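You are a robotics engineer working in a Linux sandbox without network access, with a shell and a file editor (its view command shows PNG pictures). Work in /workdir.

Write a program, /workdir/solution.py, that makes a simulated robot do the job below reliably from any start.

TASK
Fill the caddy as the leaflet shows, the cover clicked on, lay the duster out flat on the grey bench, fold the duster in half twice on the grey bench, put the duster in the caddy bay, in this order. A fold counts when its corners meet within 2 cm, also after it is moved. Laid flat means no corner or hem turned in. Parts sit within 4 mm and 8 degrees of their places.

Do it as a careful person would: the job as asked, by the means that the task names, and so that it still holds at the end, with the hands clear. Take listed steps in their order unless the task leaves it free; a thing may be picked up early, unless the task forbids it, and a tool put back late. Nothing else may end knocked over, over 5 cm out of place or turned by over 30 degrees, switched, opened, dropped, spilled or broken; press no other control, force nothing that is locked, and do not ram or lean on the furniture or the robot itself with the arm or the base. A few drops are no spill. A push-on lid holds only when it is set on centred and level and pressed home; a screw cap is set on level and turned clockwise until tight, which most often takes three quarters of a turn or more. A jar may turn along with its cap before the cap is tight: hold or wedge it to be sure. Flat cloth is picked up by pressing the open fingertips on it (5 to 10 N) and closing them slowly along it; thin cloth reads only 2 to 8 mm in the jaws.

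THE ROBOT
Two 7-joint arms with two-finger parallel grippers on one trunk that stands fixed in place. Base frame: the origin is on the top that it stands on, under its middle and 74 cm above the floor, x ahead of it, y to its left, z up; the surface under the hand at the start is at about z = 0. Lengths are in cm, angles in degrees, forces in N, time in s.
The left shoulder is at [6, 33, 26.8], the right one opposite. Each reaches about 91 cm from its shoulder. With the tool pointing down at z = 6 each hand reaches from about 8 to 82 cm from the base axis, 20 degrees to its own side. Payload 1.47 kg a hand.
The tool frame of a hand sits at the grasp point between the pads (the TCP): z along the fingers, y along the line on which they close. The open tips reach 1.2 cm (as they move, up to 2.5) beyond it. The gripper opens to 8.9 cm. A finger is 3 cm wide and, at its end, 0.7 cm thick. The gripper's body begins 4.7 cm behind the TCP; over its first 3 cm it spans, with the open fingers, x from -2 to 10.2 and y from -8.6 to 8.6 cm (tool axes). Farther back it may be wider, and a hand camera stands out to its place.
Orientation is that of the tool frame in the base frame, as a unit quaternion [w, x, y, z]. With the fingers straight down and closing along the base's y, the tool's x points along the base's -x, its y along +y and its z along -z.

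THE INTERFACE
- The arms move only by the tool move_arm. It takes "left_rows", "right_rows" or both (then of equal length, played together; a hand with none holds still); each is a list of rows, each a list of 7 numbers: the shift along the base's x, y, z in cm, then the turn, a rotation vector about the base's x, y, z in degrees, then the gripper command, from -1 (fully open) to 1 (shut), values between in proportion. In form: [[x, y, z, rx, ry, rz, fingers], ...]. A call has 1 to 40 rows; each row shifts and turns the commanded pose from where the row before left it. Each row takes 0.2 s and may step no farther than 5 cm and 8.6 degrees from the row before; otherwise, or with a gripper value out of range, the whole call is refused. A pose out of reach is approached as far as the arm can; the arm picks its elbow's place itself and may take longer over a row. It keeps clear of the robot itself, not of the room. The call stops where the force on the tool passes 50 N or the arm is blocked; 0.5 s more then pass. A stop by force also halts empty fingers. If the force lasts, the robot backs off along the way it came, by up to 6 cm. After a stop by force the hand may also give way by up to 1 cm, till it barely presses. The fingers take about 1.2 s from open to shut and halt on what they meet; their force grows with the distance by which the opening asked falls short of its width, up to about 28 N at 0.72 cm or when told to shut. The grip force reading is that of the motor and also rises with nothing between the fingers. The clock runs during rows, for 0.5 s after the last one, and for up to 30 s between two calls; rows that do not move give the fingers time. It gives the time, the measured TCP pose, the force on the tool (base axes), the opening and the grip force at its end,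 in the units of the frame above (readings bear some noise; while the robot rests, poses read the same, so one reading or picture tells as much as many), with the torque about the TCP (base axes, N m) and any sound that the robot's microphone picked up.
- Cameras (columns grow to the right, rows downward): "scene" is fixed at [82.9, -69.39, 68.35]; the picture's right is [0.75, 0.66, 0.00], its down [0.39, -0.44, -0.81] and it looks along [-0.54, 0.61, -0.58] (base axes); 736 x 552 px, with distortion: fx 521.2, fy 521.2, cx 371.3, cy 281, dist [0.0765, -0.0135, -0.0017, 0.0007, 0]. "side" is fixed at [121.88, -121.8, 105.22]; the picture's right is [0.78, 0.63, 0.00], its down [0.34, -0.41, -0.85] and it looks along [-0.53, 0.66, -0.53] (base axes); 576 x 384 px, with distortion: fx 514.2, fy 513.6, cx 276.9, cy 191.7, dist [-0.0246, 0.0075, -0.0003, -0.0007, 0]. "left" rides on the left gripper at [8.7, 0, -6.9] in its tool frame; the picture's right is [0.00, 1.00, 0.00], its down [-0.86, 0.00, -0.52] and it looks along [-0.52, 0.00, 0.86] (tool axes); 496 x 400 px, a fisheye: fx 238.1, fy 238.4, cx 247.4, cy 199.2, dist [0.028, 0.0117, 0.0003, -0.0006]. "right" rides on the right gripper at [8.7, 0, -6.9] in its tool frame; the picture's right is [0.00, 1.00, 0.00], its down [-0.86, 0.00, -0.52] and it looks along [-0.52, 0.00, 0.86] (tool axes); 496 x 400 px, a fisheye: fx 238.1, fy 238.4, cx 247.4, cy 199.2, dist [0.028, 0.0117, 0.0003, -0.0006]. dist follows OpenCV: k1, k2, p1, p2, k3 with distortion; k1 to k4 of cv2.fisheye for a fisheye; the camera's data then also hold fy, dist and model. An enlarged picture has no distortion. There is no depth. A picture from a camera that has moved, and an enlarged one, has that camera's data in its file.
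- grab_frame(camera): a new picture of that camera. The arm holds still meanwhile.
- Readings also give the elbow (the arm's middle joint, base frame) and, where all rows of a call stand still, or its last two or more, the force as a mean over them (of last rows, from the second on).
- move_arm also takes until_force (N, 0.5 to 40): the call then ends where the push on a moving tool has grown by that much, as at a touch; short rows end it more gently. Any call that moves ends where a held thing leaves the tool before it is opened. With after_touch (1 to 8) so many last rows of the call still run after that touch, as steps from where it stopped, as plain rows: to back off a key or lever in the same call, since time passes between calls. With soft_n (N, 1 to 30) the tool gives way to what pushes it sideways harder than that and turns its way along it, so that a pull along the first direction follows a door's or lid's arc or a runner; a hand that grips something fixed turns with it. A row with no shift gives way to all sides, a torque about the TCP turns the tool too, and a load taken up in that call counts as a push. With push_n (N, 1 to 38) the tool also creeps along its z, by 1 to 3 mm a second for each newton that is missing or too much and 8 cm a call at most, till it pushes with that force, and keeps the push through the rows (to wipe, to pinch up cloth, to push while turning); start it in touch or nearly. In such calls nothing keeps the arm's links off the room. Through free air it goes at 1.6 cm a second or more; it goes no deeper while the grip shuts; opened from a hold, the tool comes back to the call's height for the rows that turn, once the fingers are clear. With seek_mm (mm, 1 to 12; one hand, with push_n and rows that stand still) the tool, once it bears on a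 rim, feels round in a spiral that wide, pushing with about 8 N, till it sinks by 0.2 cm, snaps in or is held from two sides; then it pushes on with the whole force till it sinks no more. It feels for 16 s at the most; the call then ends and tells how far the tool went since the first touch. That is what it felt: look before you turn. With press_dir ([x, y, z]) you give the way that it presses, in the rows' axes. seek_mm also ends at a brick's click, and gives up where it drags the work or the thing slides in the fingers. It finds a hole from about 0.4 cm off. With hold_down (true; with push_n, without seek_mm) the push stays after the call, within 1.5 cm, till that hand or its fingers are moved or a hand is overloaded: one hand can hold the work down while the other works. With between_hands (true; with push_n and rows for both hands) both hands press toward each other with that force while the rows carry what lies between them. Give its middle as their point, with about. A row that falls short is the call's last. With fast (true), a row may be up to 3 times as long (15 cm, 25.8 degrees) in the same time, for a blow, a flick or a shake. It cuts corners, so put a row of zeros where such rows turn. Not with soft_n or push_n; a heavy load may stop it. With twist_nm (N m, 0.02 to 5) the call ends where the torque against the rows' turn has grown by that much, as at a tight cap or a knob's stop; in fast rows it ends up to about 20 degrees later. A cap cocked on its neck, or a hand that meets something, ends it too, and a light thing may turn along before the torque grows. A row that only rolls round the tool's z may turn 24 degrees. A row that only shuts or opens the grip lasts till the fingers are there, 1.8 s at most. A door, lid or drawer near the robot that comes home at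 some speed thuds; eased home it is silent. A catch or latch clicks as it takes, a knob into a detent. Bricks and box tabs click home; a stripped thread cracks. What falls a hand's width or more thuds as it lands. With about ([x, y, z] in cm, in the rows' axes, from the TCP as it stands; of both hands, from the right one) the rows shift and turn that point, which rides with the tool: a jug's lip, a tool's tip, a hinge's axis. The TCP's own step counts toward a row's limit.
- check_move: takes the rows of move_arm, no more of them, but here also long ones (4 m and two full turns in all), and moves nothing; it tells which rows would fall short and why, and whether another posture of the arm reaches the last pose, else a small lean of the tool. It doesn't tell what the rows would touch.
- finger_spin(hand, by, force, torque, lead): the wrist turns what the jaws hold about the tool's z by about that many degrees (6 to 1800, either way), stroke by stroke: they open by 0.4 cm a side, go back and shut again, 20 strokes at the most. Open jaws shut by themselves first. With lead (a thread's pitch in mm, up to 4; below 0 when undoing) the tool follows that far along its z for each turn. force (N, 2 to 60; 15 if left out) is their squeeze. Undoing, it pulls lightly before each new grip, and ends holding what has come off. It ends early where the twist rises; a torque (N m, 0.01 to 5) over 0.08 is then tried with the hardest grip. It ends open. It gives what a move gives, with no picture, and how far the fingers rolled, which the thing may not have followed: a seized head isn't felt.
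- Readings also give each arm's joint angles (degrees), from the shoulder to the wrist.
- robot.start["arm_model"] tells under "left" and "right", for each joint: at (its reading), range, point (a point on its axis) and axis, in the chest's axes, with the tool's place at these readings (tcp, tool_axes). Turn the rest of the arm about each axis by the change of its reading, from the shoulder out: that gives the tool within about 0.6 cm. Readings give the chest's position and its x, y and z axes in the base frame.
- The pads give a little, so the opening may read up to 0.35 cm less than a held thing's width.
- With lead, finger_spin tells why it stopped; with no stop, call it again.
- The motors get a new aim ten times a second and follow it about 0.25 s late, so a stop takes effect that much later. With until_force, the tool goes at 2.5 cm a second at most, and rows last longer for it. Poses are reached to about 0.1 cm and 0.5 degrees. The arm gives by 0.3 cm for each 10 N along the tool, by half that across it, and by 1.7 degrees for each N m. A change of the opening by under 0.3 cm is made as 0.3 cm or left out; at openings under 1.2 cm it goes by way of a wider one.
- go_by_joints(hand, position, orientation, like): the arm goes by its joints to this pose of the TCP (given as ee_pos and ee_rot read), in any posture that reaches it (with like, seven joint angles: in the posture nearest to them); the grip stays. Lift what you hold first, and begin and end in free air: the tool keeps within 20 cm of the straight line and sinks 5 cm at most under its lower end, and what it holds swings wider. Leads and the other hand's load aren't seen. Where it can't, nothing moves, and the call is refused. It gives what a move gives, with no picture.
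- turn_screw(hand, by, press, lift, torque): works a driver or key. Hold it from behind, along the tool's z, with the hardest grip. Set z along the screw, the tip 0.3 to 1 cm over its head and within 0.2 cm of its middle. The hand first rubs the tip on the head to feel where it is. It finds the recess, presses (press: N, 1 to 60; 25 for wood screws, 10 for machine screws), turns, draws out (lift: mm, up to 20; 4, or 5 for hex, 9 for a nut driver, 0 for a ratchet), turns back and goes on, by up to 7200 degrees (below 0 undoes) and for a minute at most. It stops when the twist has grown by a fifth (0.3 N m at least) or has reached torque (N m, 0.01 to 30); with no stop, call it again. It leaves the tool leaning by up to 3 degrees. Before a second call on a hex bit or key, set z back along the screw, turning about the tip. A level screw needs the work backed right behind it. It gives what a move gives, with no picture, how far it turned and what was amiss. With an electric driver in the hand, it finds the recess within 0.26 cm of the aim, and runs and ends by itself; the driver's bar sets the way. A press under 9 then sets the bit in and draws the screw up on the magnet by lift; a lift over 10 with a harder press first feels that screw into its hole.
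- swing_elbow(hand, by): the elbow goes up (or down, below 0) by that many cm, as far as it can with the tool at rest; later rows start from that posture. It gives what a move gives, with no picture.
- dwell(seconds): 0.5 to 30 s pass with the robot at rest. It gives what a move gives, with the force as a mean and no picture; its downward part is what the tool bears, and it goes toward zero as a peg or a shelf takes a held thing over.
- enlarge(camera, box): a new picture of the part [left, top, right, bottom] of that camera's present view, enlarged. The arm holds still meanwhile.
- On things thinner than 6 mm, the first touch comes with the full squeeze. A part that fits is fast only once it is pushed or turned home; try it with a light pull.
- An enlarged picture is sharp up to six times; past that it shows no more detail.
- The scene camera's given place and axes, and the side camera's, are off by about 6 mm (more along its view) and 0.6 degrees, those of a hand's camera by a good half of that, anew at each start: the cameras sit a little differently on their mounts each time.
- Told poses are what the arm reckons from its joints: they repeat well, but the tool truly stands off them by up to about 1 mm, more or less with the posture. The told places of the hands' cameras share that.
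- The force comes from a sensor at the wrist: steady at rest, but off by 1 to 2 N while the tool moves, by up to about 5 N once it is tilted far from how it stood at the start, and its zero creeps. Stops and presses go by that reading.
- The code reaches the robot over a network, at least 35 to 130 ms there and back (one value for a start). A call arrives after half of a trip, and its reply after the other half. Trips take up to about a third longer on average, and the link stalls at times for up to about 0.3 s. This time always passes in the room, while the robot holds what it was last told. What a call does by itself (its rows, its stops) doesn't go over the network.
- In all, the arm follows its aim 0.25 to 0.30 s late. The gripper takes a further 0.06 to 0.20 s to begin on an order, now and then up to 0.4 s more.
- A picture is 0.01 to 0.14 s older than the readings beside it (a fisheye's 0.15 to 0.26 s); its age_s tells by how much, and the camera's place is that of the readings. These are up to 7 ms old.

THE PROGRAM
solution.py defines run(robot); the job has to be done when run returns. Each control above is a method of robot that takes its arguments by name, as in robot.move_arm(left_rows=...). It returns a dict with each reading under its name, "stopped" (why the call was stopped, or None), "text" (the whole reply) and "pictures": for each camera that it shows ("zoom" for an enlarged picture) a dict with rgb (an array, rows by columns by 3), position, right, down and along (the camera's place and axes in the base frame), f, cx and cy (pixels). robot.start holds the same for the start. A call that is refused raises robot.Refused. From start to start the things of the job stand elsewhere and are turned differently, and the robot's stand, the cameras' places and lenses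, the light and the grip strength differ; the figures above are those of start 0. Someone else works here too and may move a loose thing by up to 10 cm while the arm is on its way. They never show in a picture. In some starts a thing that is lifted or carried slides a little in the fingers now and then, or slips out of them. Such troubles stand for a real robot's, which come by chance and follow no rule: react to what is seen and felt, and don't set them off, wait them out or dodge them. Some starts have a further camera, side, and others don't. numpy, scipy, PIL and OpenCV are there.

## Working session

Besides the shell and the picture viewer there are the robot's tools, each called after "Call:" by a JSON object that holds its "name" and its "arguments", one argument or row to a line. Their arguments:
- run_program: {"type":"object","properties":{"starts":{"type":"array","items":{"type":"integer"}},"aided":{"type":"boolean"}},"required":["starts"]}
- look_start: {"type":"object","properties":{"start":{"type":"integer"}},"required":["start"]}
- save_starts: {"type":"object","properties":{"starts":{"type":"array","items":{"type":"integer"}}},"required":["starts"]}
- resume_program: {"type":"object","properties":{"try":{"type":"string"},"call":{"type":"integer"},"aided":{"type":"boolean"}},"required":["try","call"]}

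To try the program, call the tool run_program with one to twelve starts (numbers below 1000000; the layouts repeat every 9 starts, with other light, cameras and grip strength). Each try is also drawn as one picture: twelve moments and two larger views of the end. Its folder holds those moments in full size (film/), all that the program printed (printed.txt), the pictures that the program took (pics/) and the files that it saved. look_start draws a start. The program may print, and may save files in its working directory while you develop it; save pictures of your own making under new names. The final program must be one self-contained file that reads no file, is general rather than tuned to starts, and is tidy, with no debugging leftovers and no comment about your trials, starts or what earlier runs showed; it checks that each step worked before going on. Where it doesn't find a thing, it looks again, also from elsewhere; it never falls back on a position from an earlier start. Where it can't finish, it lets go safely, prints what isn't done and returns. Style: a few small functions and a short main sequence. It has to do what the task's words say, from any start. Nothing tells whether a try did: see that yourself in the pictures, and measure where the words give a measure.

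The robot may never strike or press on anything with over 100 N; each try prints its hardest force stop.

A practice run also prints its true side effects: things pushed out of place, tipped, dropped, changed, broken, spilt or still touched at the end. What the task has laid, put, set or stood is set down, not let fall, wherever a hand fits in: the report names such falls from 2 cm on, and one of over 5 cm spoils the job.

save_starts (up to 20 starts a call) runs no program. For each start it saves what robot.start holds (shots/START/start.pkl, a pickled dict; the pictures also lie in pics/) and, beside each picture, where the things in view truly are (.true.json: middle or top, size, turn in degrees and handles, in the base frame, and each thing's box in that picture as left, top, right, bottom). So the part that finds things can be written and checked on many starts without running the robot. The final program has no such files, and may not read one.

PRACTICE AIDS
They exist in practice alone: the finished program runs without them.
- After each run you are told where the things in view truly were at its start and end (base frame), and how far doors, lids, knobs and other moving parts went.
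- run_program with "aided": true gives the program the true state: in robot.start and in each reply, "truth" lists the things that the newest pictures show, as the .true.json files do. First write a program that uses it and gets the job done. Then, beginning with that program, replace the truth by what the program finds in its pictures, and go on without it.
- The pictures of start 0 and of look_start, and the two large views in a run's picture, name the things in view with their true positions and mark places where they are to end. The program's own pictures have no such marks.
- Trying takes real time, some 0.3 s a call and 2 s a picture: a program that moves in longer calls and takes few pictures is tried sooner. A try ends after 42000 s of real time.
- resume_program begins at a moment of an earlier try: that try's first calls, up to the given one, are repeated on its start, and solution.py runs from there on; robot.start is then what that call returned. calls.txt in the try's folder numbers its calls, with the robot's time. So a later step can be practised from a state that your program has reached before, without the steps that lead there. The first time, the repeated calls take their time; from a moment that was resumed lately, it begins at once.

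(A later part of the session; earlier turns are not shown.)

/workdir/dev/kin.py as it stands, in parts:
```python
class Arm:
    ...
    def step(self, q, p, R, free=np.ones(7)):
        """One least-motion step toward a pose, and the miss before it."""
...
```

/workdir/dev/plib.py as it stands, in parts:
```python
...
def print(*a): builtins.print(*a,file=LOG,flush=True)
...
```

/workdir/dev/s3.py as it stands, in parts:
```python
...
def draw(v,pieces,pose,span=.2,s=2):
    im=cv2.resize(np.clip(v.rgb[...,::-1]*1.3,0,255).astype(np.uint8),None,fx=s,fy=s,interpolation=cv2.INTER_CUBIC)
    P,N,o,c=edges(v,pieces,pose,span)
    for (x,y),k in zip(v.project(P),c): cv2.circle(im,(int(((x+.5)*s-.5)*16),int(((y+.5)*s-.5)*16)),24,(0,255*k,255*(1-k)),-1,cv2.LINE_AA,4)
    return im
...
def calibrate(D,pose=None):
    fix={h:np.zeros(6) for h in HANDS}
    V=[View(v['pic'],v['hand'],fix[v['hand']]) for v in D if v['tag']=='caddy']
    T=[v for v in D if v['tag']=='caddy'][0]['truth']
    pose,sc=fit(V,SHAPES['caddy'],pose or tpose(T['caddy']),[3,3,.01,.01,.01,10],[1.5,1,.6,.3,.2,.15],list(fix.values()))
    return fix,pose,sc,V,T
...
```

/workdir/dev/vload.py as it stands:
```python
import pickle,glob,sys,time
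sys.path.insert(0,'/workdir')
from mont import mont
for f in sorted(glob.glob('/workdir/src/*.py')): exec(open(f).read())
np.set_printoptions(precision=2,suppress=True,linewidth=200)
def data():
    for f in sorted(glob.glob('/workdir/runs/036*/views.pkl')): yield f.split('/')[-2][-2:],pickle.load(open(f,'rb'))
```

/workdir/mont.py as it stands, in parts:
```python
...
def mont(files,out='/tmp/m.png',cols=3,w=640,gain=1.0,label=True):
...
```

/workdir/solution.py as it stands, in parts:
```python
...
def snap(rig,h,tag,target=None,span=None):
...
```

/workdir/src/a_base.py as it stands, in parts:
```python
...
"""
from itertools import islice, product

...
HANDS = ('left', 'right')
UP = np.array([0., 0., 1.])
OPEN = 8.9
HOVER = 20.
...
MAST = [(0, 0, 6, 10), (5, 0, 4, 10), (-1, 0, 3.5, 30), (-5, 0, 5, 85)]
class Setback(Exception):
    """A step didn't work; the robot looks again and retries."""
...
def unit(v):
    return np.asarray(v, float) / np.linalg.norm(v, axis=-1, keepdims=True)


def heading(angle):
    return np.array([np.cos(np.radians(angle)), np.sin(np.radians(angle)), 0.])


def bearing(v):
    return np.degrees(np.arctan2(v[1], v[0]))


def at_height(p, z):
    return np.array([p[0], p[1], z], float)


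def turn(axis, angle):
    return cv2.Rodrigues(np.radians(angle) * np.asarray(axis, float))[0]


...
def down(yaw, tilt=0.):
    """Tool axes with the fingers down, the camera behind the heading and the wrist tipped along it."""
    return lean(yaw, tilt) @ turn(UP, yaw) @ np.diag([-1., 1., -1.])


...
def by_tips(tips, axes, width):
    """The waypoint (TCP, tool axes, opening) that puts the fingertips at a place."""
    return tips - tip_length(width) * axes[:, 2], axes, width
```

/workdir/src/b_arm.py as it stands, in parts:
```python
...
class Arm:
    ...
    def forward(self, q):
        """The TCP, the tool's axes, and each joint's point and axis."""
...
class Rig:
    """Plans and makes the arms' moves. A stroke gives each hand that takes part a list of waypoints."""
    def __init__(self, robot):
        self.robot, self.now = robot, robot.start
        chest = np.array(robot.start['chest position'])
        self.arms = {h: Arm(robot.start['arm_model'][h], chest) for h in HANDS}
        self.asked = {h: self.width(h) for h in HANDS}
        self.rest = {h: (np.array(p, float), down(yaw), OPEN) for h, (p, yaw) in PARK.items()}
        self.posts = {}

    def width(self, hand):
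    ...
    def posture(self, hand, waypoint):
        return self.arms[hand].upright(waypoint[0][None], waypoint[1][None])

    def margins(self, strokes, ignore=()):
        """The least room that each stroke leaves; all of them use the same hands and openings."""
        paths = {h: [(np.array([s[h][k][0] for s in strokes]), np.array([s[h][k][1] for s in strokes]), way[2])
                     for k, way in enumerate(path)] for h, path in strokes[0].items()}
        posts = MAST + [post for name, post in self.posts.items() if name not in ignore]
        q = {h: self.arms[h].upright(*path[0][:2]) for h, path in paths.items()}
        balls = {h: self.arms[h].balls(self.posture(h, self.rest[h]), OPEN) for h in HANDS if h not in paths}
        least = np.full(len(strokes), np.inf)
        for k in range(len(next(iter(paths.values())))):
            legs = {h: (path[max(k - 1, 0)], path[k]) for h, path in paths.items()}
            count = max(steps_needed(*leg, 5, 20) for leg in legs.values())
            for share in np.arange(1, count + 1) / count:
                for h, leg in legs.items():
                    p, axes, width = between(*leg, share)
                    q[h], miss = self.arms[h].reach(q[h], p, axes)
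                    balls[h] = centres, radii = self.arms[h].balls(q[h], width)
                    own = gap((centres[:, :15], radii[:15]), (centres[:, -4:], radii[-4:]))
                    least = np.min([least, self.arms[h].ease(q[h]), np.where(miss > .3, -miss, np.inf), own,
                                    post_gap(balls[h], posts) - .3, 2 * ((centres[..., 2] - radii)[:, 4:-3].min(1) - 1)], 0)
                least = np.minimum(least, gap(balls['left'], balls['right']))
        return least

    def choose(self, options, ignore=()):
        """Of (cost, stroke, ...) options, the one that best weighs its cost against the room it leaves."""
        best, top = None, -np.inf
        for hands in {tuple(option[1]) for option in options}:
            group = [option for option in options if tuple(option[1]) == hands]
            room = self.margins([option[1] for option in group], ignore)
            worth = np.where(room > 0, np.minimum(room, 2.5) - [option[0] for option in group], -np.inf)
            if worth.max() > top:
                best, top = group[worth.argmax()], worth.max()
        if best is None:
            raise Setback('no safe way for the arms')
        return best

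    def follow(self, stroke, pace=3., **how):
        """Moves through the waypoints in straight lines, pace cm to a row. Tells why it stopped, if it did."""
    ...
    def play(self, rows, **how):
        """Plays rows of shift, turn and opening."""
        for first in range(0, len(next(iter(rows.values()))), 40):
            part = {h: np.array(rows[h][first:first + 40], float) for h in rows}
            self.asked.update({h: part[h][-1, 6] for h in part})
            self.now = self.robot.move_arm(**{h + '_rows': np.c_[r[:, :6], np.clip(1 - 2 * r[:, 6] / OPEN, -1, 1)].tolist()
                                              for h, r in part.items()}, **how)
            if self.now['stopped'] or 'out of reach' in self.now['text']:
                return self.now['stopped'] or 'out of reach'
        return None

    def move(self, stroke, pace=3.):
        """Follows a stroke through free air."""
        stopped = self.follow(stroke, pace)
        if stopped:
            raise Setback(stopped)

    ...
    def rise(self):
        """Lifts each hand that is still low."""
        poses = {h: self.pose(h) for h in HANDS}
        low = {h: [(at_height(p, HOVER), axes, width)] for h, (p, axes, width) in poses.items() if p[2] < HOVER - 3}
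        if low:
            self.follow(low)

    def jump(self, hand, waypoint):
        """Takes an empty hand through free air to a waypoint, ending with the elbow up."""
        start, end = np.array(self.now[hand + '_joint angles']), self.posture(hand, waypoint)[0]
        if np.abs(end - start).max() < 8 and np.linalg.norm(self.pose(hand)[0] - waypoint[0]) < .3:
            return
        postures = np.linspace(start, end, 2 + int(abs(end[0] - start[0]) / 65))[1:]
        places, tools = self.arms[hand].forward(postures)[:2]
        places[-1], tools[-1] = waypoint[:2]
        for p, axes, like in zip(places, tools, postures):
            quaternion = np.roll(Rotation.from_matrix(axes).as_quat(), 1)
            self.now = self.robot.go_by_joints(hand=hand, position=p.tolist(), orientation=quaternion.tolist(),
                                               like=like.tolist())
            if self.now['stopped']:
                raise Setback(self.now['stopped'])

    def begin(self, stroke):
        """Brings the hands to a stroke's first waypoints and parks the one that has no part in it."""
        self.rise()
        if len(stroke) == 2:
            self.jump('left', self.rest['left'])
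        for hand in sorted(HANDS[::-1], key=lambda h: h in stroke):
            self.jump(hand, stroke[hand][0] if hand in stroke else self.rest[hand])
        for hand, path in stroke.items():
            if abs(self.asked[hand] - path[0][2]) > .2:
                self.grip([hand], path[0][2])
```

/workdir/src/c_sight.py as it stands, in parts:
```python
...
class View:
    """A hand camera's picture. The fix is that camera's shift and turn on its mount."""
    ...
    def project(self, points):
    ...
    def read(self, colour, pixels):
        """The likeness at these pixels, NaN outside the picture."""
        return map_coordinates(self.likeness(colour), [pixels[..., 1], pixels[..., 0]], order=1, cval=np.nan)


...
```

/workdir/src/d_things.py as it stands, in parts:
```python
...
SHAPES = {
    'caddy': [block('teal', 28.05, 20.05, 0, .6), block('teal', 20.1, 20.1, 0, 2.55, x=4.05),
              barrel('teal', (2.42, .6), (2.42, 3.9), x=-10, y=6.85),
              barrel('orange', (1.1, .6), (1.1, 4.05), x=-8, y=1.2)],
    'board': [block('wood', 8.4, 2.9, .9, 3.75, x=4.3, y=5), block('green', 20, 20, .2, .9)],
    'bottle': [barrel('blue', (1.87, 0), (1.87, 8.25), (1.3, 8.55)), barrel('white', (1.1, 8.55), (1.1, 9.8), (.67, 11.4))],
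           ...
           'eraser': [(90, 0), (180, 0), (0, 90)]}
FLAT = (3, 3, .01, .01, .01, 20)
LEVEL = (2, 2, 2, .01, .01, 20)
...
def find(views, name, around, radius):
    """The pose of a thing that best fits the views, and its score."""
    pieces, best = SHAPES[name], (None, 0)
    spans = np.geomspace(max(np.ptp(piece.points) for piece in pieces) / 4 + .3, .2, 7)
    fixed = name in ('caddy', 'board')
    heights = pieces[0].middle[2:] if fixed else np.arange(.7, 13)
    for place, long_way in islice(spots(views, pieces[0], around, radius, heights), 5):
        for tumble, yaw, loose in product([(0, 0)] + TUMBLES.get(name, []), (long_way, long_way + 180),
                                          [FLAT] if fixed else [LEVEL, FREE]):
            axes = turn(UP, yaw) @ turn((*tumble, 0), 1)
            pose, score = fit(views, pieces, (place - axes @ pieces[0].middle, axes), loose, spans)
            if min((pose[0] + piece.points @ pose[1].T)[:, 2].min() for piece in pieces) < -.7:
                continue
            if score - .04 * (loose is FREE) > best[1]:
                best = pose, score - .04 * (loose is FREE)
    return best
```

```bash
cd /workdir && python - <<'E'
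s=open('src/b_arm.py').read()
s=s.replace("        self.posts = {}\n","        self.posts, self.sounds = {}, ''\n")
s=s.replace("posts = MAST + [post for name, post in self.posts.items() if name not in ignore]","posts = sum((group for name, group in self.posts.items() if name not in ignore), MAST)")
s=s.replace("""        best, top = None, -np.inf
        for hands in {tuple(option[1]) for option in options}:
            group = [option for option in options if tuple(option[1]) == hands]
""","""        best, top, groups = None, -np.inf, {}
        for option in options:
            groups.setdefault(str([(h, [way[2] for way in path]) for h, path in option[1].items()]), []).append(option)
        for group in groups.values():
""")
s=s.replace("""            if self.now['stopped'] or 'out of reach' in self.now['text']:
""","""            self.sounds += str(self.now.get('heard'))
            if self.now['stopped'] or 'out of reach' in self.now['text']:
""")
old=s[s.index("    def jump("):s.index("    def begin(")]
new='''    def swing(self, hand, waypoint):
        """Takes an empty hand by its joints to a waypoint, ending with the elbow up."""
        start, end = np.array(self.now[hand + '_joint angles']), self.posture(hand, waypoint)[0]
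        if np.abs(end - start).max() < 8 and np.linalg.norm(self.pose(hand)[0] - waypoint[0]) < .3:
            return
        postures = np.linspace(start, end, 2 + int(abs(end[0] - start[0]) / 65))[1:]
        places, tools = self.arms[hand].forward(postures)[:2]
        places[-1], tools[-1] = waypoint[:2]
        for p, axes, like in zip(places, tools, postures):
            quaternion = np.roll(Rotation.from_matrix(axes).as_quat(), 1)
            self.now = self.robot.go_by_joints(hand=hand, position=p.tolist(), orientation=quaternion.tolist(),
                                               like=like.tolist())
            if self.now['stopped']:
                raise Setback(self.now['stopped'])

    def jump(self, hand, waypoint):
        """Swings to a waypoint or, where that is refused, to open space and from there straight on."""
        try:
            self.swing(hand, waypoint)
        except self.robot.Refused:
            p, axes, _ = waypoint
            self.swing(hand, (p + 18 * unit(at_height(self.rest[hand][0] / 2 + (20, 0, 0), p[2] + 5) - p), axes))
            self.move({hand: [(p, axes, self.asked[hand])]})

'''
s=s.replace(old,new)
open('src/b_arm.py','w').write(s)
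s=open('src/a_base.py').read()
s=s.replace("from itertools import islice, product","from collections import namedtuple\nfrom itertools import islice, product")
open('src/a_base.py','w').write(s)
s=open('src/d_things.py').read()
s+='''

def posts_of(name, pose):
    """Posts that cover a thing."""
    for piece in SHAPES[name]:
        points = pose[0] + piece.points @ pose[1].T
        ways = np.linalg.eigh(np.cov(points[:, :2].T))[1]
        radius, length = np.ptp(points[:, :2] @ ways, axis=0) / 2
        if points[:, 2].max() > 1:
            for along in np.linspace(radius - length, length - radius, round(2 * length / radius - 1)):
                yield *points.mean(0)[:2] + along * ways[:, 1], radius, points[:, 2].max()
'''
s=s.replace('''FLAT = (3''','''# The score from which a fit counts.
SURE = {'caddy': .55, 'board': .45, 'bottle': .5, 'cover': .82, 'black marker': .53, 'orange marker': .53, 'eraser': .47}
FLAT = (3''')
open('src/d_things.py','w').write(s)
E
cat > src/e_eyes.py <<'E'


class Eyes:
    """Looks with the hands' cameras, and keeps the poses of the things found."""

    def __init__(self, rig):
        self.rig, self.poses, self.looks = rig, {}, 0
        self.fix = {h: np.zeros(6) for h in HANDS}
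        self.first = {h: (rig.pose(h), self.shoot(h)) for h in HANDS}

    def shoot(self, hand, target=None, span=None):
        """The hand camera's whole view, or an enlarged one of span cm round a target."""
        if span is None:
            return View(self.rig.robot.grab_frame(camera=hand)['pictures'][hand], hand, self.fix[hand])
        (then, first), now = self.first[hand], self.rig.pose(hand)
        point, size = then[0] + then[1] @ now[1].T @ (target - now[0]), np.array(first.rgb.shape[1::-1])
        half = min(first.picture['f'] * np.arctan(span / 2 / np.linalg.norm(point - first.origin)), size[1] / 2 - 10)
        middle = np.clip(first.project(point), half, size - 1 - half)
        box = np.r_[middle - half, middle + half].astype(int).tolist()
        return View(self.rig.robot.enlarge(camera=hand, box=box)['pictures']['zoom'], hand, self.fix[hand])

    def look(self, target, span=None, count=2, hands=HANDS, distance=38):
        """Views of a place from different sides, and from others at each call."""
        views, taken, self.looks = [], [], self.looks + 1
        for _ in range(count):
            options = []
            for hand, yaw, tilt in product(hands, range(0, 360, 30), (-10, 10, 30)):
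                axes = down(yaw, tilt)
                p = target - axes @ ((8.7, 0, -6.9) + distance * np.array([-.33, 0, .945]))
                cost = (sum(3 * max(0, heading(yaw) @ heading(other) + .5) for other in taken) + (tilt + 10) / 30
                        + heading(yaw) @ heading(137 * self.looks) / 3)
                if p[0] > 12 and abs(p[1]) < 55:
                    options.append((cost, {hand: [(p, axes, OPEN)]}, hand, yaw))
            _, stroke, hand, yaw = self.rig.choose(options)
            self.rig.begin(stroke)
            taken.append(yaw)
            views.append(self.shoot(hand, target, span))
        return views

    def note(self, name, pose):
        self.poses[name], self.rig.posts[name] = pose, list(posts_of(name, pose))

    def survey(self):
        """Finds the caddy and the board, and from the caddy's outline how the cameras sit on the hands."""
        views = [view for hand, y in zip(HANDS, (20, -20))
                 for view in self.look(np.array([33, y, 0]), hands=[hand], distance=50)]
        for name in ('caddy', 'board'):
            pose, score = find(views, name, (35, 0), 65)
            if score < SURE[name] / 2:
                raise Setback(f'the {name} is not in sight')
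            self.note(name, pose)
        pose = self.poses['caddy']
        views = [view for hand in HANDS for view in self.look(pose[0], 42, 3, [hand])]
        pose, score = fit(views, SHAPES['caddy'], pose, FLAT, [1.5, 1, .6, .3, .2, .15], list(self.fix.values()))
        if score < SURE['caddy']:
            raise Setback('the caddy is not clear to see')
        self.note('caddy', pose)

    def spot(self, names, place):
        """Looks round a place, notes those of the things that lie there, and tells which they are."""
        views = self.look(at_height(place, 3), 36)
        fits = {name: find(views, name, place, 17) for name in names}
        found = [name for name in names if fits[name][1] > SURE[name]]
        for name in found:
            self.note(name, fits[name][0])
        return found

    def search(self, name, others, places):
        """Looks for a thing at likely places, then all over the bench."""
        grid = sorted(product((18, 38, 58), range(-40, 41, 20)), key=lambda p: np.hypot(*(p - places[0][:2])))
        for place in places + places + grid:
            try:
                if name in self.spot([name, *others], place):
                    return
            except (Setback, self.rig.robot.Refused):
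                continue
        raise Setback(f'the {name} is not to be found')

    def confirm(self, hand, name):
        """Checks from where the hand is that a thing has stayed in its place."""
        pieces, (p, axes) = SHAPES[name], self.poses[name]
        view = self.shoot(hand, p + axes @ pieces[0].middle, 12 + np.ptp(pieces[0].points))
        pose, score = fit([view], pieces, (p, axes), FLAT, [1, .6, .3, .2])
        if score < .42 or np.linalg.norm(pose[0] - p) > .7:
            raise Setback(f'the {name} has moved')
E
cat > src/f_parts.py <<'E'


# ---------------------------------------------------------------- filling the caddy

# In the leaflet's order: the grip's height on the part, the part's seat in the caddy, and what it goes onto.
Part = namedtuple('Part', 'grip seat onto')
PARTS = {'bottle': Part(7.1, (-10, 6.9, .6), 'caddy'),
         'cover': Part(3.1, (-10, 6.9, 9.15), 'bottle'),
         'black marker': Part(9, (-12.35, 1.2, .6), 'caddy'),
         'orange marker': Part(9, (-8, 1.2, .6), 'caddy'),
         'eraser': Part(4.1, (-9.9, -5.6, .6), 'caddy')}
STILL = [0] * 7


def seat(eyes, name):
    p, axes = eyes.poses['caddy']
    return p + axes @ PARTS[name].seat, axes @ turn(UP, 90)


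def headroom(rig, name, start, end):
    """The height at which a part's foot clears all that stands on its way."""
    line = np.linspace(start[:2], end[:2], 40)
    return 2.5 + max([6.5] + [top for other, posts in rig.posts.items() if other != name
                              for *place, radius, top in posts if np.hypot(*(line - place).T).min() < radius + 4])


def transfers(rig, name, pose, goal):
    """The strokes that could take a part, standing or lying, to its seat."""
    upright, boxy = pose[1][2, 2] > .9, name == 'eraser'
    grip = PARTS[name].grip * UP if upright else SHAPES[name][0].middle
    start, end = pose[0] + pose[1] @ grip, goal[0] + grip
    level = headroom(rig, name, start, end) + grip[2]
    for yaw, spin, tilt in product(range(0, 360, 90 if boxy else 30), range(0, 360, 180 if boxy else 30),
                                   (0, 20) if upright else (-45, -32, 0, 32, 45)):
        first, last = pose[1] @ down(yaw, tilt), goal[1] @ turn(UP, spin) @ down(yaw, tilt)
        swing = Rotation.from_matrix(last @ first.T).magnitude()
        if first[2, 2] > -.5 or abs(first[2, 1]) > .35 or swing > 3:
            continue
        width = round(np.ptp(SHAPES[name][0].points @ down(yaw)[:, 1]), 1)
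        opening, near = min(width + 2.5, OPEN), start - 5.5 * first[:, 2]
        path = [(at_height(near, max(level, HOVER)), first, opening), (near, first, opening), (start, first, opening),
                (at_height(start, level), first, width), (at_height(end, level), last, width), (end, last, width),
                (end - 6 * last[:, 2], last, opening)]
        for hand in HANDS:
            yield abs(tilt) / 15 + swing / 2 + width, {hand: path}, hand


def carry(rig, hand, waypoint, **how):
    """Moves with a part in the shut fingers, and goes on if it has only slid in them."""
    for _ in range(3):
        stopped = rig.follow({hand: [(*waypoint[:2], 0)]}, **how)
        if rig.width(hand) < .8:
            raise Setback('the part slipped out')
        if 'left the tool' not in str(stopped):
            break
    if stopped and 'until_force' not in how:
        raise Setback(stopped)


def insert(rig, hand, waypoint):
    """Lowers a part till it bears, and feels for the hole if that is too high."""
    p, axes, _ = waypoint
    for force in (4, 6):
        carry(rig, hand, (p - 1.5 * UP, axes), pace=.4, until_force=force)
        if rig.pose(hand)[0][2] < p[2] + .5:
            return
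    rig.play({hand: [STILL] * 3}, push_n=10, seek_mm=5, press_dir=[0, 0, -1])


def press_home(rig, hand, forces):
    """Presses ever harder till the cover is heard to snap."""
    for force in forces:
        if 'snap' not in rig.sounds:
            rig.play({hand: [STILL] * 8}, push_n=force, soft_n=2, press_dir=[0, 0, -1])


def transfer(rig, eyes, name):
    """Takes a part to its seat; if the way there is spoilt, it is put back."""
    options = transfers(rig, name, eyes.poses[name], seat(eyes, name))
    _, stroke, hand = rig.choose(options, ignore=(name, 'caddy', PARTS[name].onto))
    _, near, grasp, lifted, over, placed, clear = stroke[hand]
    rig.begin(stroke)
    eyes.confirm(hand, name)
    rig.move({hand: [near]})
    eyes.confirm(hand, name)
    rig.follow({hand: [grasp]}, pace=.5, until_force=6)
    if np.linalg.norm(rig.pose(hand)[0] - grasp[0]) > 1.6:
        raise Setback(f'the fingers met something above the {name}')
    rig.grip([hand], 0)
    if abs(rig.width(hand) - placed[2]) > .6:
        raise Setback(f'the {name} is not in the fingers')
    try:
        carry(rig, hand, lifted)
        carry(rig, hand, over)
        eyes.confirm(hand, 'caddy')
    except Setback:
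        carry(rig, hand, lifted)
        insert(rig, hand, grasp)
        raise
    rig.sounds = ''
    insert(rig, hand, placed)
    if name == 'cover':
        press_home(rig, hand, (14, 20, 26, 32))
    rig.grip([hand], clear[2])
    rig.move({hand: [clear]})


def press_cover(rig, eyes):
    """Presses on the cover's top with the shut fingertips."""
    top = seat(eyes, 'cover')[0] + 3.4 * UP
    options = [(0, {hand: [by_tips(top + rise * UP, down(yaw), 0) for rise in (7, 1.5)]}, hand)
               for hand, yaw in product(HANDS, range(0, 360, 30))]
    _, stroke, hand = rig.choose(options, ignore=('cover', 'bottle'))
    rig.begin(stroke)
    rig.move(stroke)
    press_home(rig, hand, (12, 28, 38))
    rig.rise()


def seated(eyes, name):
    """Looks whether a part stands in its seat, and at the same time where the caddy now is."""
    views = eyes.look(seat(eyes, 'orange marker')[0] + 4 * UP, 38)
    pose, score = fit(views, SHAPES['caddy'], eyes.poses['caddy'], FLAT, [2, 1, .6, .3, .2, .15])
    if score < SURE['caddy'] - .1:
        eyes.search('caddy', [], [pose[0]])
        return False
    eyes.note('caddy', pose)
    goal = seat(eyes, name)
    pose, score = fit(views, SHAPES[name], goal, LEVEL, [.6, .4, .25, .15])
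    if score < SURE[name] - .05 or np.abs(pose[0] - goal[0]).max() > .4:
        return False
    eyes.note(name, goal)
    return True


def stow(rig, eyes, name, again):
    """Puts one part in its place. On a second go it first looks where the part has got to."""
    if again and not seated(eyes, name):
        later = list(PARTS)[list(PARTS).index(name) + 1:]
        eyes.search(name, later, [rig.mishap, eyes.poses['board'][0], seat(eyes, name)[0]])
E
cat > build.sh <<'E'
#!/bin/sh
cat src/*.py "$@" > solution.py
E
chmod +x build.sh
```

```text
(no output)
```

```bash
cd /workdir && cat > /tmp/s7.py <<'E'
__name__='x'
exec(open('/workdir/dev/s3.py').read())
ims=[]
for s,D in data():
    if s not in('22','25'): continue
    fix,pose,sc,V,T=calibrate(D)
    k,n=('orange','orange marker') if s=='22' else ('black','black marker')
    F=[v for v in D if v['tag']=='fallen_'+k]; t=F[1]['truth'][k]; print(t)
    V=[View(v['pic'],v['hand'],fix[v['hand']]) for v in F]
    po,sc=find(V,n,t['centre'],17); print(po[0],sc)
    ims+=[draw(v,SHAPES[n],po) for v in V]
mont(ims,cols=4,w=450)
E
python /tmp/s7.py
```

```text
{'name': 'slim orange marker', 'centre': [30.9, -28.9, 6.9], 'size': [1.4, 1.4, 11.2], 'yaw': 86.0, 'tilt': 0, 'foot_top_z': [1.3, 12.5]}
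[24.94 -9.44  0.86] 0.7349537485065648
{'name': 'slim black marker', 'centre': [41.4, 17.8, 0.7], 'size': [1.4, 1.4, 11.2], 'yaw': 60.0, 'tilt': 90, 'foot_top_z': [-0.2, 1.6]}
[46.06 15.23  0.17] 0.5034666143793901
```

View /tmp/m.png

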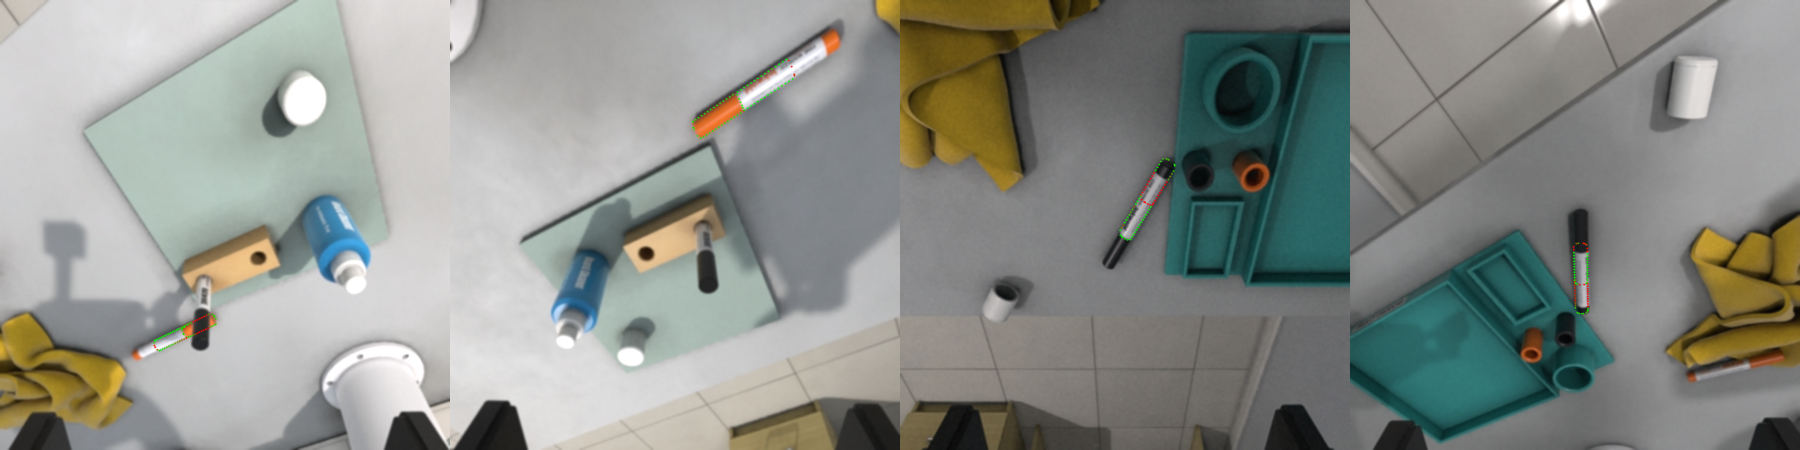

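```bash
cd /workdir && python - <<'E'
s=open('src/d_things.py').read()
s=s.replace("around, radius, heights), 5):","around, radius, heights), 12 if pieces[0].colour == 'dark' else 5):")
open('src/d_things.py','w').write(s)
s=open('src/f_parts.py').read()
s=s[:s.index("def stow(")]
s=s.replace("""    except Setback:
        carry(rig, hand, lifted)
        insert(rig, hand, grasp)
        raise
""","""    except Setback:
        if rig.width(hand) > .8:
            carry(rig, hand, lifted)
            insert(rig, hand, grasp)
            rig.grip([hand], grasp[2])
        raise
""")
s+='''def stow(rig, eyes, name, again):
    """Puts one part in its place. On a later go it first looks where the part has got to."""
    if again or name not in eyes.poses:
        later = list(PARTS)[list(PARTS).index(name) + 1:]
        eyes.search(name, later, [rig.worked_at] * again + [eyes.poses[thing][0] for thing in ('board', 'caddy')])
    (p, axes), goal = eyes.poses[name], seat(eyes, name)
    if np.abs(p - goal[0]).max() > .5 or axes[2, 2] < .98:
        transfer(rig, eyes, name)
    if name == 'cover' and 'snap' not in rig.sounds:
        press_cover(rig, eyes)
    return seated(eyes, name)
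'''
open('src/f_parts.py','w').write(s)
s=open('src/b_arm.py').read()
s=s.replace("        self.posts, self.sounds = {}, ''\n","        self.posts, self.sounds, self.worked_at = {}, '', None\n")
s=s.replace("""            self.sounds += str(self.now.get('heard'))
""","""            self.sounds += str(self.now.get('heard'))
            if 'until_force' in how or min(self.asked.values()) == 0:
                self.worked_at = self.pose(next(iter(rows)))[0]
""") if False else s
open('src/b_arm.py','w').write(s)
E
grep -n "worked_at" src/*.py
```

```text
src/b_arm.py:112:        self.posts, self.sounds, self.worked_at = {}, '', None
src/f_parts.py:142:        eyes.search(name, later, [rig.worked_at] * again + [eyes.poses[thing][0] for thing in ('board', 'caddy')])
```

```bash
cd /workdir && python - <<'E'
s=open('src/b_arm.py').read()
s=s.replace("        self.posts, self.sounds, self.worked_at = {}, '', None\n","        self.posts, self.sounds = {}, ''\n")
s=s.replace('''    def swing(self''','''    def let_go(self):
        """Sets down whatever the hands hold, and lifts them."""
        held = {h: self.pose(h) for h in HANDS if self.asked[h] == 0 and self.width(h) > .25}
        if held:
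            self.follow({h: [(at_height(p, 3), axes, 0)] for h, (p, axes, _) in held.items()}, .5, until_force=4)
            self.grip(held, min(OPEN, max(map(self.width, held)) + 2.5))
        self.rise()

    def swing(self''')
open('src/b_arm.py','w').write(s)
s=open('src/f_parts.py').read()
s=s.replace("""        eyes.search(name, later, [rig.worked_at] * again + [eyes.poses[thing][0] for thing in ('board', 'caddy')])
""","""        under_hand = min((rig.pose(hand)[0] for hand in HANDS), key=lambda p: p[2])
        eyes.search(name, later, [under_hand] * again + [eyes.poses[thing][0] for thing in ('board', 'caddy')])
""")
open('src/f_parts.py','w').write(s)
s=open('src/e_eyes.py').read()
s=s.replace("""        self.note('caddy', pose)

    def spot""","""        self.note('caddy', pose)
        return 'board' in self.spot(['board'], self.poses['board'][0])

    def spot""")
open('src/e_eyes.py','w').write(s)
E
cat > src/z_main.py <<'E'


# ---------------------------------------------------------------- the job

def persist(rig, what, tries, step):
    """Repeats a step till it tells that it has worked, letting go after each setback."""
    for attempt in range(tries):
        try:
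            if step(attempt > 0):
                return True
        except (Setback, rig.robot.Refused) as setback:
            print(f'Setback ({what}): {setback}')
            rig.let_go()
    print(f'Not done: {what}')
    return False


def run(robot):
    rig = Rig(robot)
    eyes = Eyes(rig)
    if persist(rig, 'finding the caddy and the board', 4, lambda again: eyes.survey()):
        for name in PARTS:
            persist(rig, f'placing the {name}', 6, lambda again: stow(rig, eyes, name, again))
E
cat > dev/spy.py <<'E'

# ---- dev spy
import builtins, pickle, time
np.set_printoptions(precision=2,suppress=True,linewidth=200)
_LOG=open('log.txt','w'); _RIG=[]; _VIEWS=[]
def note(*a): builtins.print('[%.0f #%d]'%(_RIG[0].now['t'],_N[0]) if _RIG else '',*a,file=_LOG,flush=True)
def print(*a): note('PRINT',*a); builtins.print(*a)
_N=[0]
def _wrap(owner,name,show):
    f=owner[name] if isinstance(owner,dict) else getattr(owner,name)
    def g(*a,**k):
        r=f(*a,**k); show(r,*a,**k); return r
    if isinstance(owner,dict): owner[name]=g
    else: setattr(owner,name,g)
class _Robot:
    def __init__(s,r): s._r=r; s.start=r.start; s.Refused=r.Refused
    def __getattr__(s,n):
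        def f(**k):
            _N[0]+=1
            try: x=getattr(s._r,n)(**k)
            except s.Refused as e: note('REFUSED',n,{a:np.round(b,1).tolist() if a!='hand' else b for a,b in k.items() if 'rows' not in a},str(e)[:100]); raise
            s.last=x
            ex=[l[:160] for l in x['text'].split('\n') if not l.startswith(('t:','left_','right_','chest','hardest','stops so','stopped','left joints','right joints'))] if n in('move_arm','go_by_joints') else []
            if n in('move_arm','go_by_joints') and (x['stopped'] or ex or len([a for a in k if 'rows' not in a]) and n=='move_arm'):
                note(' ',n,{a:b for a,b in k.items() if 'rows' not in a and n=='move_arm'},*[f"{h[0]} {np.array(x[h+'_ee_pos'])} F{np.array(x[h+'_force']).round(1)} w{x[h+'_grip_width']}" for h in HANDS if h+'_rows' in k or k.get('hand')==h],(x['stopped'] or '')[:60],*ex)
            return x
        return f
_wrap(Rig,'__init__',lambda r,s,*a:_RIG.append(s))
_IN=[0]
_find=find
def find(views,name,*a):
    _IN[0]=1; r=_find(views,name,*a); _IN[0]=0
    note('find',name,r[0] and r[0][0],r[0] and 'yaw %.0f up %.2f'%(bearing(r[0][1][:,0]),r[0][1][2,2]),'%.2f'%r[1]); return r
_wrap(globals(),'fit',lambda r,views,pieces,pose,*a:_IN[0] or note('fit',len(views),[n for n in SHAPES if SHAPES[n] is pieces],r[0][0]-pose[0],'%.2f'%r[1]))
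_wrap(Eyes,'shoot',lambda v,s,h,*a:_VIEWS.append(dict(n=_N[0],hand=h,pic=v.picture,fix=v.fix.copy(),truth=s.rig.robot.last.get('truth'),poses=dict(s.poses))))
_wrap(Rig,'choose',lambda r,s,*a,**k:len(next(iter(r[1].values())))>1 and note('chose %.2f'%r[0],list(r[1]),'room',s.margins([r[1]],*a[1:],**k)))
_run=run
def run(robot):
    t0=time.time()
    try: _run(_Robot(robot))
    finally:
        note('END real %.0f'%(time.time()-t0)); pickle.dump(_VIEWS,open('views.pkl','wb'))
E
./build.sh dev/spy.py && python -c "import solution" && rm -f log.txt; cat runs/036_start18/calls.txt | head -8; ls runs/036_start18/pics | head -20; du -sh runs; df -h . | tail -1
```

```text
1 0.1 s grab_frame
2 0.1 s grab_frame
3 0.2 s grab_frame
4 0.2 s grab_frame
5 0.3 s grab_frame
6 1.9 s go_by_joints
7 3.5 s go_by_joints
8 5.8 s go_by_joints
000_left.json
000_left.png
000_right.json
000_right.png
000_scene.json
000_scene.png
000_side.json
000_side.png
001_scene.json
001_scene.png
002_left.json
002_left.png
003_scene.json
003_scene.png
004_right.json
004_right.png
005_scene.json
005_scene.png
010_left.json
010_left.png
1.3G	runs
/dev/vda        252G  2.8G   79G   4% /
```

Call:
{"name": "run_program", "arguments": {
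  "starts": [27,29,30]
}}

```text
start 27: the program ran to its end; ended at 333 s after 165 calls; force stops 0; side effects: none; picture: runs/037_start27/film.png
truly, at the start (base frame, cm): pump bottle middle [33.5, -36.5, 6.6], turned 111.0 degrees; slim black marker middle [29.2, -25.3, 6.9], turned 111.0 degrees; slim orange marker middle [31.2, -30.4, 6.9], turned 111.0 degrees; red eraser middle [39.7, -24.6, 2.5], turned 111.0 degrees; pump cover middle [43.2, -33.9, 2.6], turned 111.0 degrees; duster middle [27.4, 2.8, 2.0], its own corners [[36.1, 7.5, 0.3], [35.7, -2.5, 0.4], [17.6, -3.1, 0.3], [26.1, 14.9, 0.6]], 29% lying open; grey bench top [12.6, -2.0, 0.0], turned -90.0 degrees; caddy bay top [37.6, 39.0, 0.6], turned 90.0 degrees; small parts board middle [36.4, -30.1, 1.9], turned 111.0 degrees; cleaning caddy middle [37.6, 35.0, 2.0], turned 90.0 degrees
truly, at the end (base frame, cm): pump bottle middle [30.4, 25.0, 6.3], turned 117.0 degrees; slim black marker middle [35.8, 22.5, 6.2], turned 107.0 degrees; slim orange marker middle [36.0, 26.8, 6.2], turned 120.0 degrees; red eraser middle [42.7, 24.6, 2.2], turned 179.0 degrees; pump cover middle [30.4, 25.0, 10.8], turned 105.0 degrees; duster middle [27.4, 2.8, 2.0], its own corners [[36.1, 7.5, 0.3], [35.7, -2.5, 0.4], [17.6, -3.1, 0.3], [26.1, 14.9, 0.6]], 29% lying open; grey bench top [12.6, -2.0, 0.0], turned -90.0 degrees; caddy bay top [37.6, 38.8, 0.6], turned 88.0 degrees; cleaning caddy middle [37.4, 34.8, 2.0], turned 88.0 degrees

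start 29: the program ran to its end; ended at 513 s after 262 calls; force stops 0; side effects: none; picture: runs/037_start29/film.png
truly, at the start (base frame, cm): pump bottle middle [6.8, -17.0, 6.6], turned 52.0 degrees; slim black marker middle [14.2, -7.5, 6.9], turned 52.0 degrees; slim orange marker middle [10.8, -11.9, 6.9], turned 52.0 degrees; red eraser middle [20.2, -16.1, 2.5], turned 52.0 degrees; pump cover middle [14.0, -23.9, 2.6], turned 52.0 degrees; duster middle [28.4, 10.9, 2.0], its own corners [[37.9, 8.1, 0.3], [30.5, 1.3, 0.4], [17.4, 13.6, 0.3], [36.1, 20.4, 0.6]], 29% lying open; grey bench top [14.6, 18.0, 0.0], turned -135.0 degrees; caddy bay top [61.2, 29.3, 0.6], turned 45.0 degrees; cleaning caddy middle [58.4, 26.5, 2.0], turned 45.0 degrees; small parts board middle [13.8, -16.1, 1.9], turned 52.0 degrees
truly, at the end (base frame, cm): pump bottle middle [6.8, -16.9, 6.6], turned 52.0 degrees; slim black marker middle [49.3, 18.0, 6.2], turned 65.0 degrees; slim orange marker middle [52.3, 21.0, 6.2], turned 55.0 degrees; red eraser middle [55.7, 14.7, 2.2], turned 135.0 degrees; pump cover middle [14.0, -23.8, 2.6], turned 52.0 degrees; duster middle [28.4, 10.9, 2.0], its own corners [[37.9, 8.1, 0.3], [30.5, 1.3, 0.4], [17.4, 13.6, 0.3], [36.1, 20.4, 0.6]], 29% lying open; grey bench top [14.6, 18.0, 0.0], turned -135.0 degrees; caddy bay top [61.6, 28.7, 0.6], turned 45.0 degrees; cleaning caddy middle [58.8, 25.9, 2.0], turned 45.0 degrees; board eraser middle [100.8, 25.9, 25.9], turned -45.0 degrees
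Setback (placing the bottle): out of reach
Setback (placing the bottle): out of reach
Setback (placing the bottle): out of reach
Setback (placing the bottle): out of reach
Setback (placing the bottle): it found no way there; nothing moved
Setback (placing the bottle): out of reach
Not done: placing the bottle
Setback (placing the cover): out of reach
Setback (placing the cover): out of reach
Setback (placing the cover): out of reach
Setback (placing the cover): out of reach
Setback (placing the cover): out of reach
Setback (placing the cover): out of reach
Not done: placing the cover

start 30: the program ran to its end; ended at 416 s after 220 calls; force stops 0; side effects: none; picture: runs/037_start30/film.png
truly, at the start (base frame, cm): pump bottle middle [8.9, -11.6, 6.6], turned 19.0 degrees; slim black marker middle [20.2, -7.6, 6.9], turned 19.0 degrees; slim orange marker middle [15.0, -9.4, 6.9], turned 19.0 degrees; red eraser middle [20.7, -18.1, 2.5], turned 19.0 degrees; pump cover middle [11.2, -21.4, 2.6], turned 19.0 degrees; duster middle [28.4, 10.9, 2.0], its own corners [[37.9, 8.1, 0.3], [30.5, 1.3, 0.4], [17.4, 13.6, 0.3], [36.1, 20.4, 0.6]], 29% lying open; grey bench top [14.6, 18.0, 0.0], turned -135.0 degrees; caddy bay top [61.2, 29.3, 0.6], turned 45.0 degrees; cleaning caddy middle [58.4, 26.5, 2.0], turned 45.0 degrees; small parts board middle [15.2, -14.7, 1.9], turned 19.0 degrees
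truly, at the end (base frame, cm): pump bottle middle [46.7, 24.5, 6.3], turned 5.0 degrees; slim black marker middle [49.0, 18.9, 6.2], turned -5.0 degrees; slim orange marker middle [52.1, 21.9, 6.2], turned 9.0 degrees; red eraser middle [55.6, 15.7, 2.2], turned -45.0 degrees; pump cover middle [11.2, -21.0, 2.6], turned 20.0 degrees; duster middle [28.4, 10.9, 2.0], its own corners [[37.9, 8.1, 0.3], [30.5, 1.3, 0.4], [17.4, 13.6, 0.3], [36.1, 20.4, 0.6]], 29% lying open; grey bench top [14.6, 18.0, 0.0], turned -135.0 degrees; caddy bay top [61.4, 29.6, 0.6], turned 45.0 degrees; cleaning caddy middle [58.6, 26.7, 2.0], turned 45.0 degrees; board eraser middle [100.8, 25.9, 25.9], turned -45.0 degrees
Setback (placing the cover): out of reach
Setback (placing the cover): out of reach
Setback (placing the cover): out of reach
Setback (placing the cover): out of reach
Setback (placing the cover): out of reach
Setback (placing the cover): out of reach
Not done: placing the cover
```

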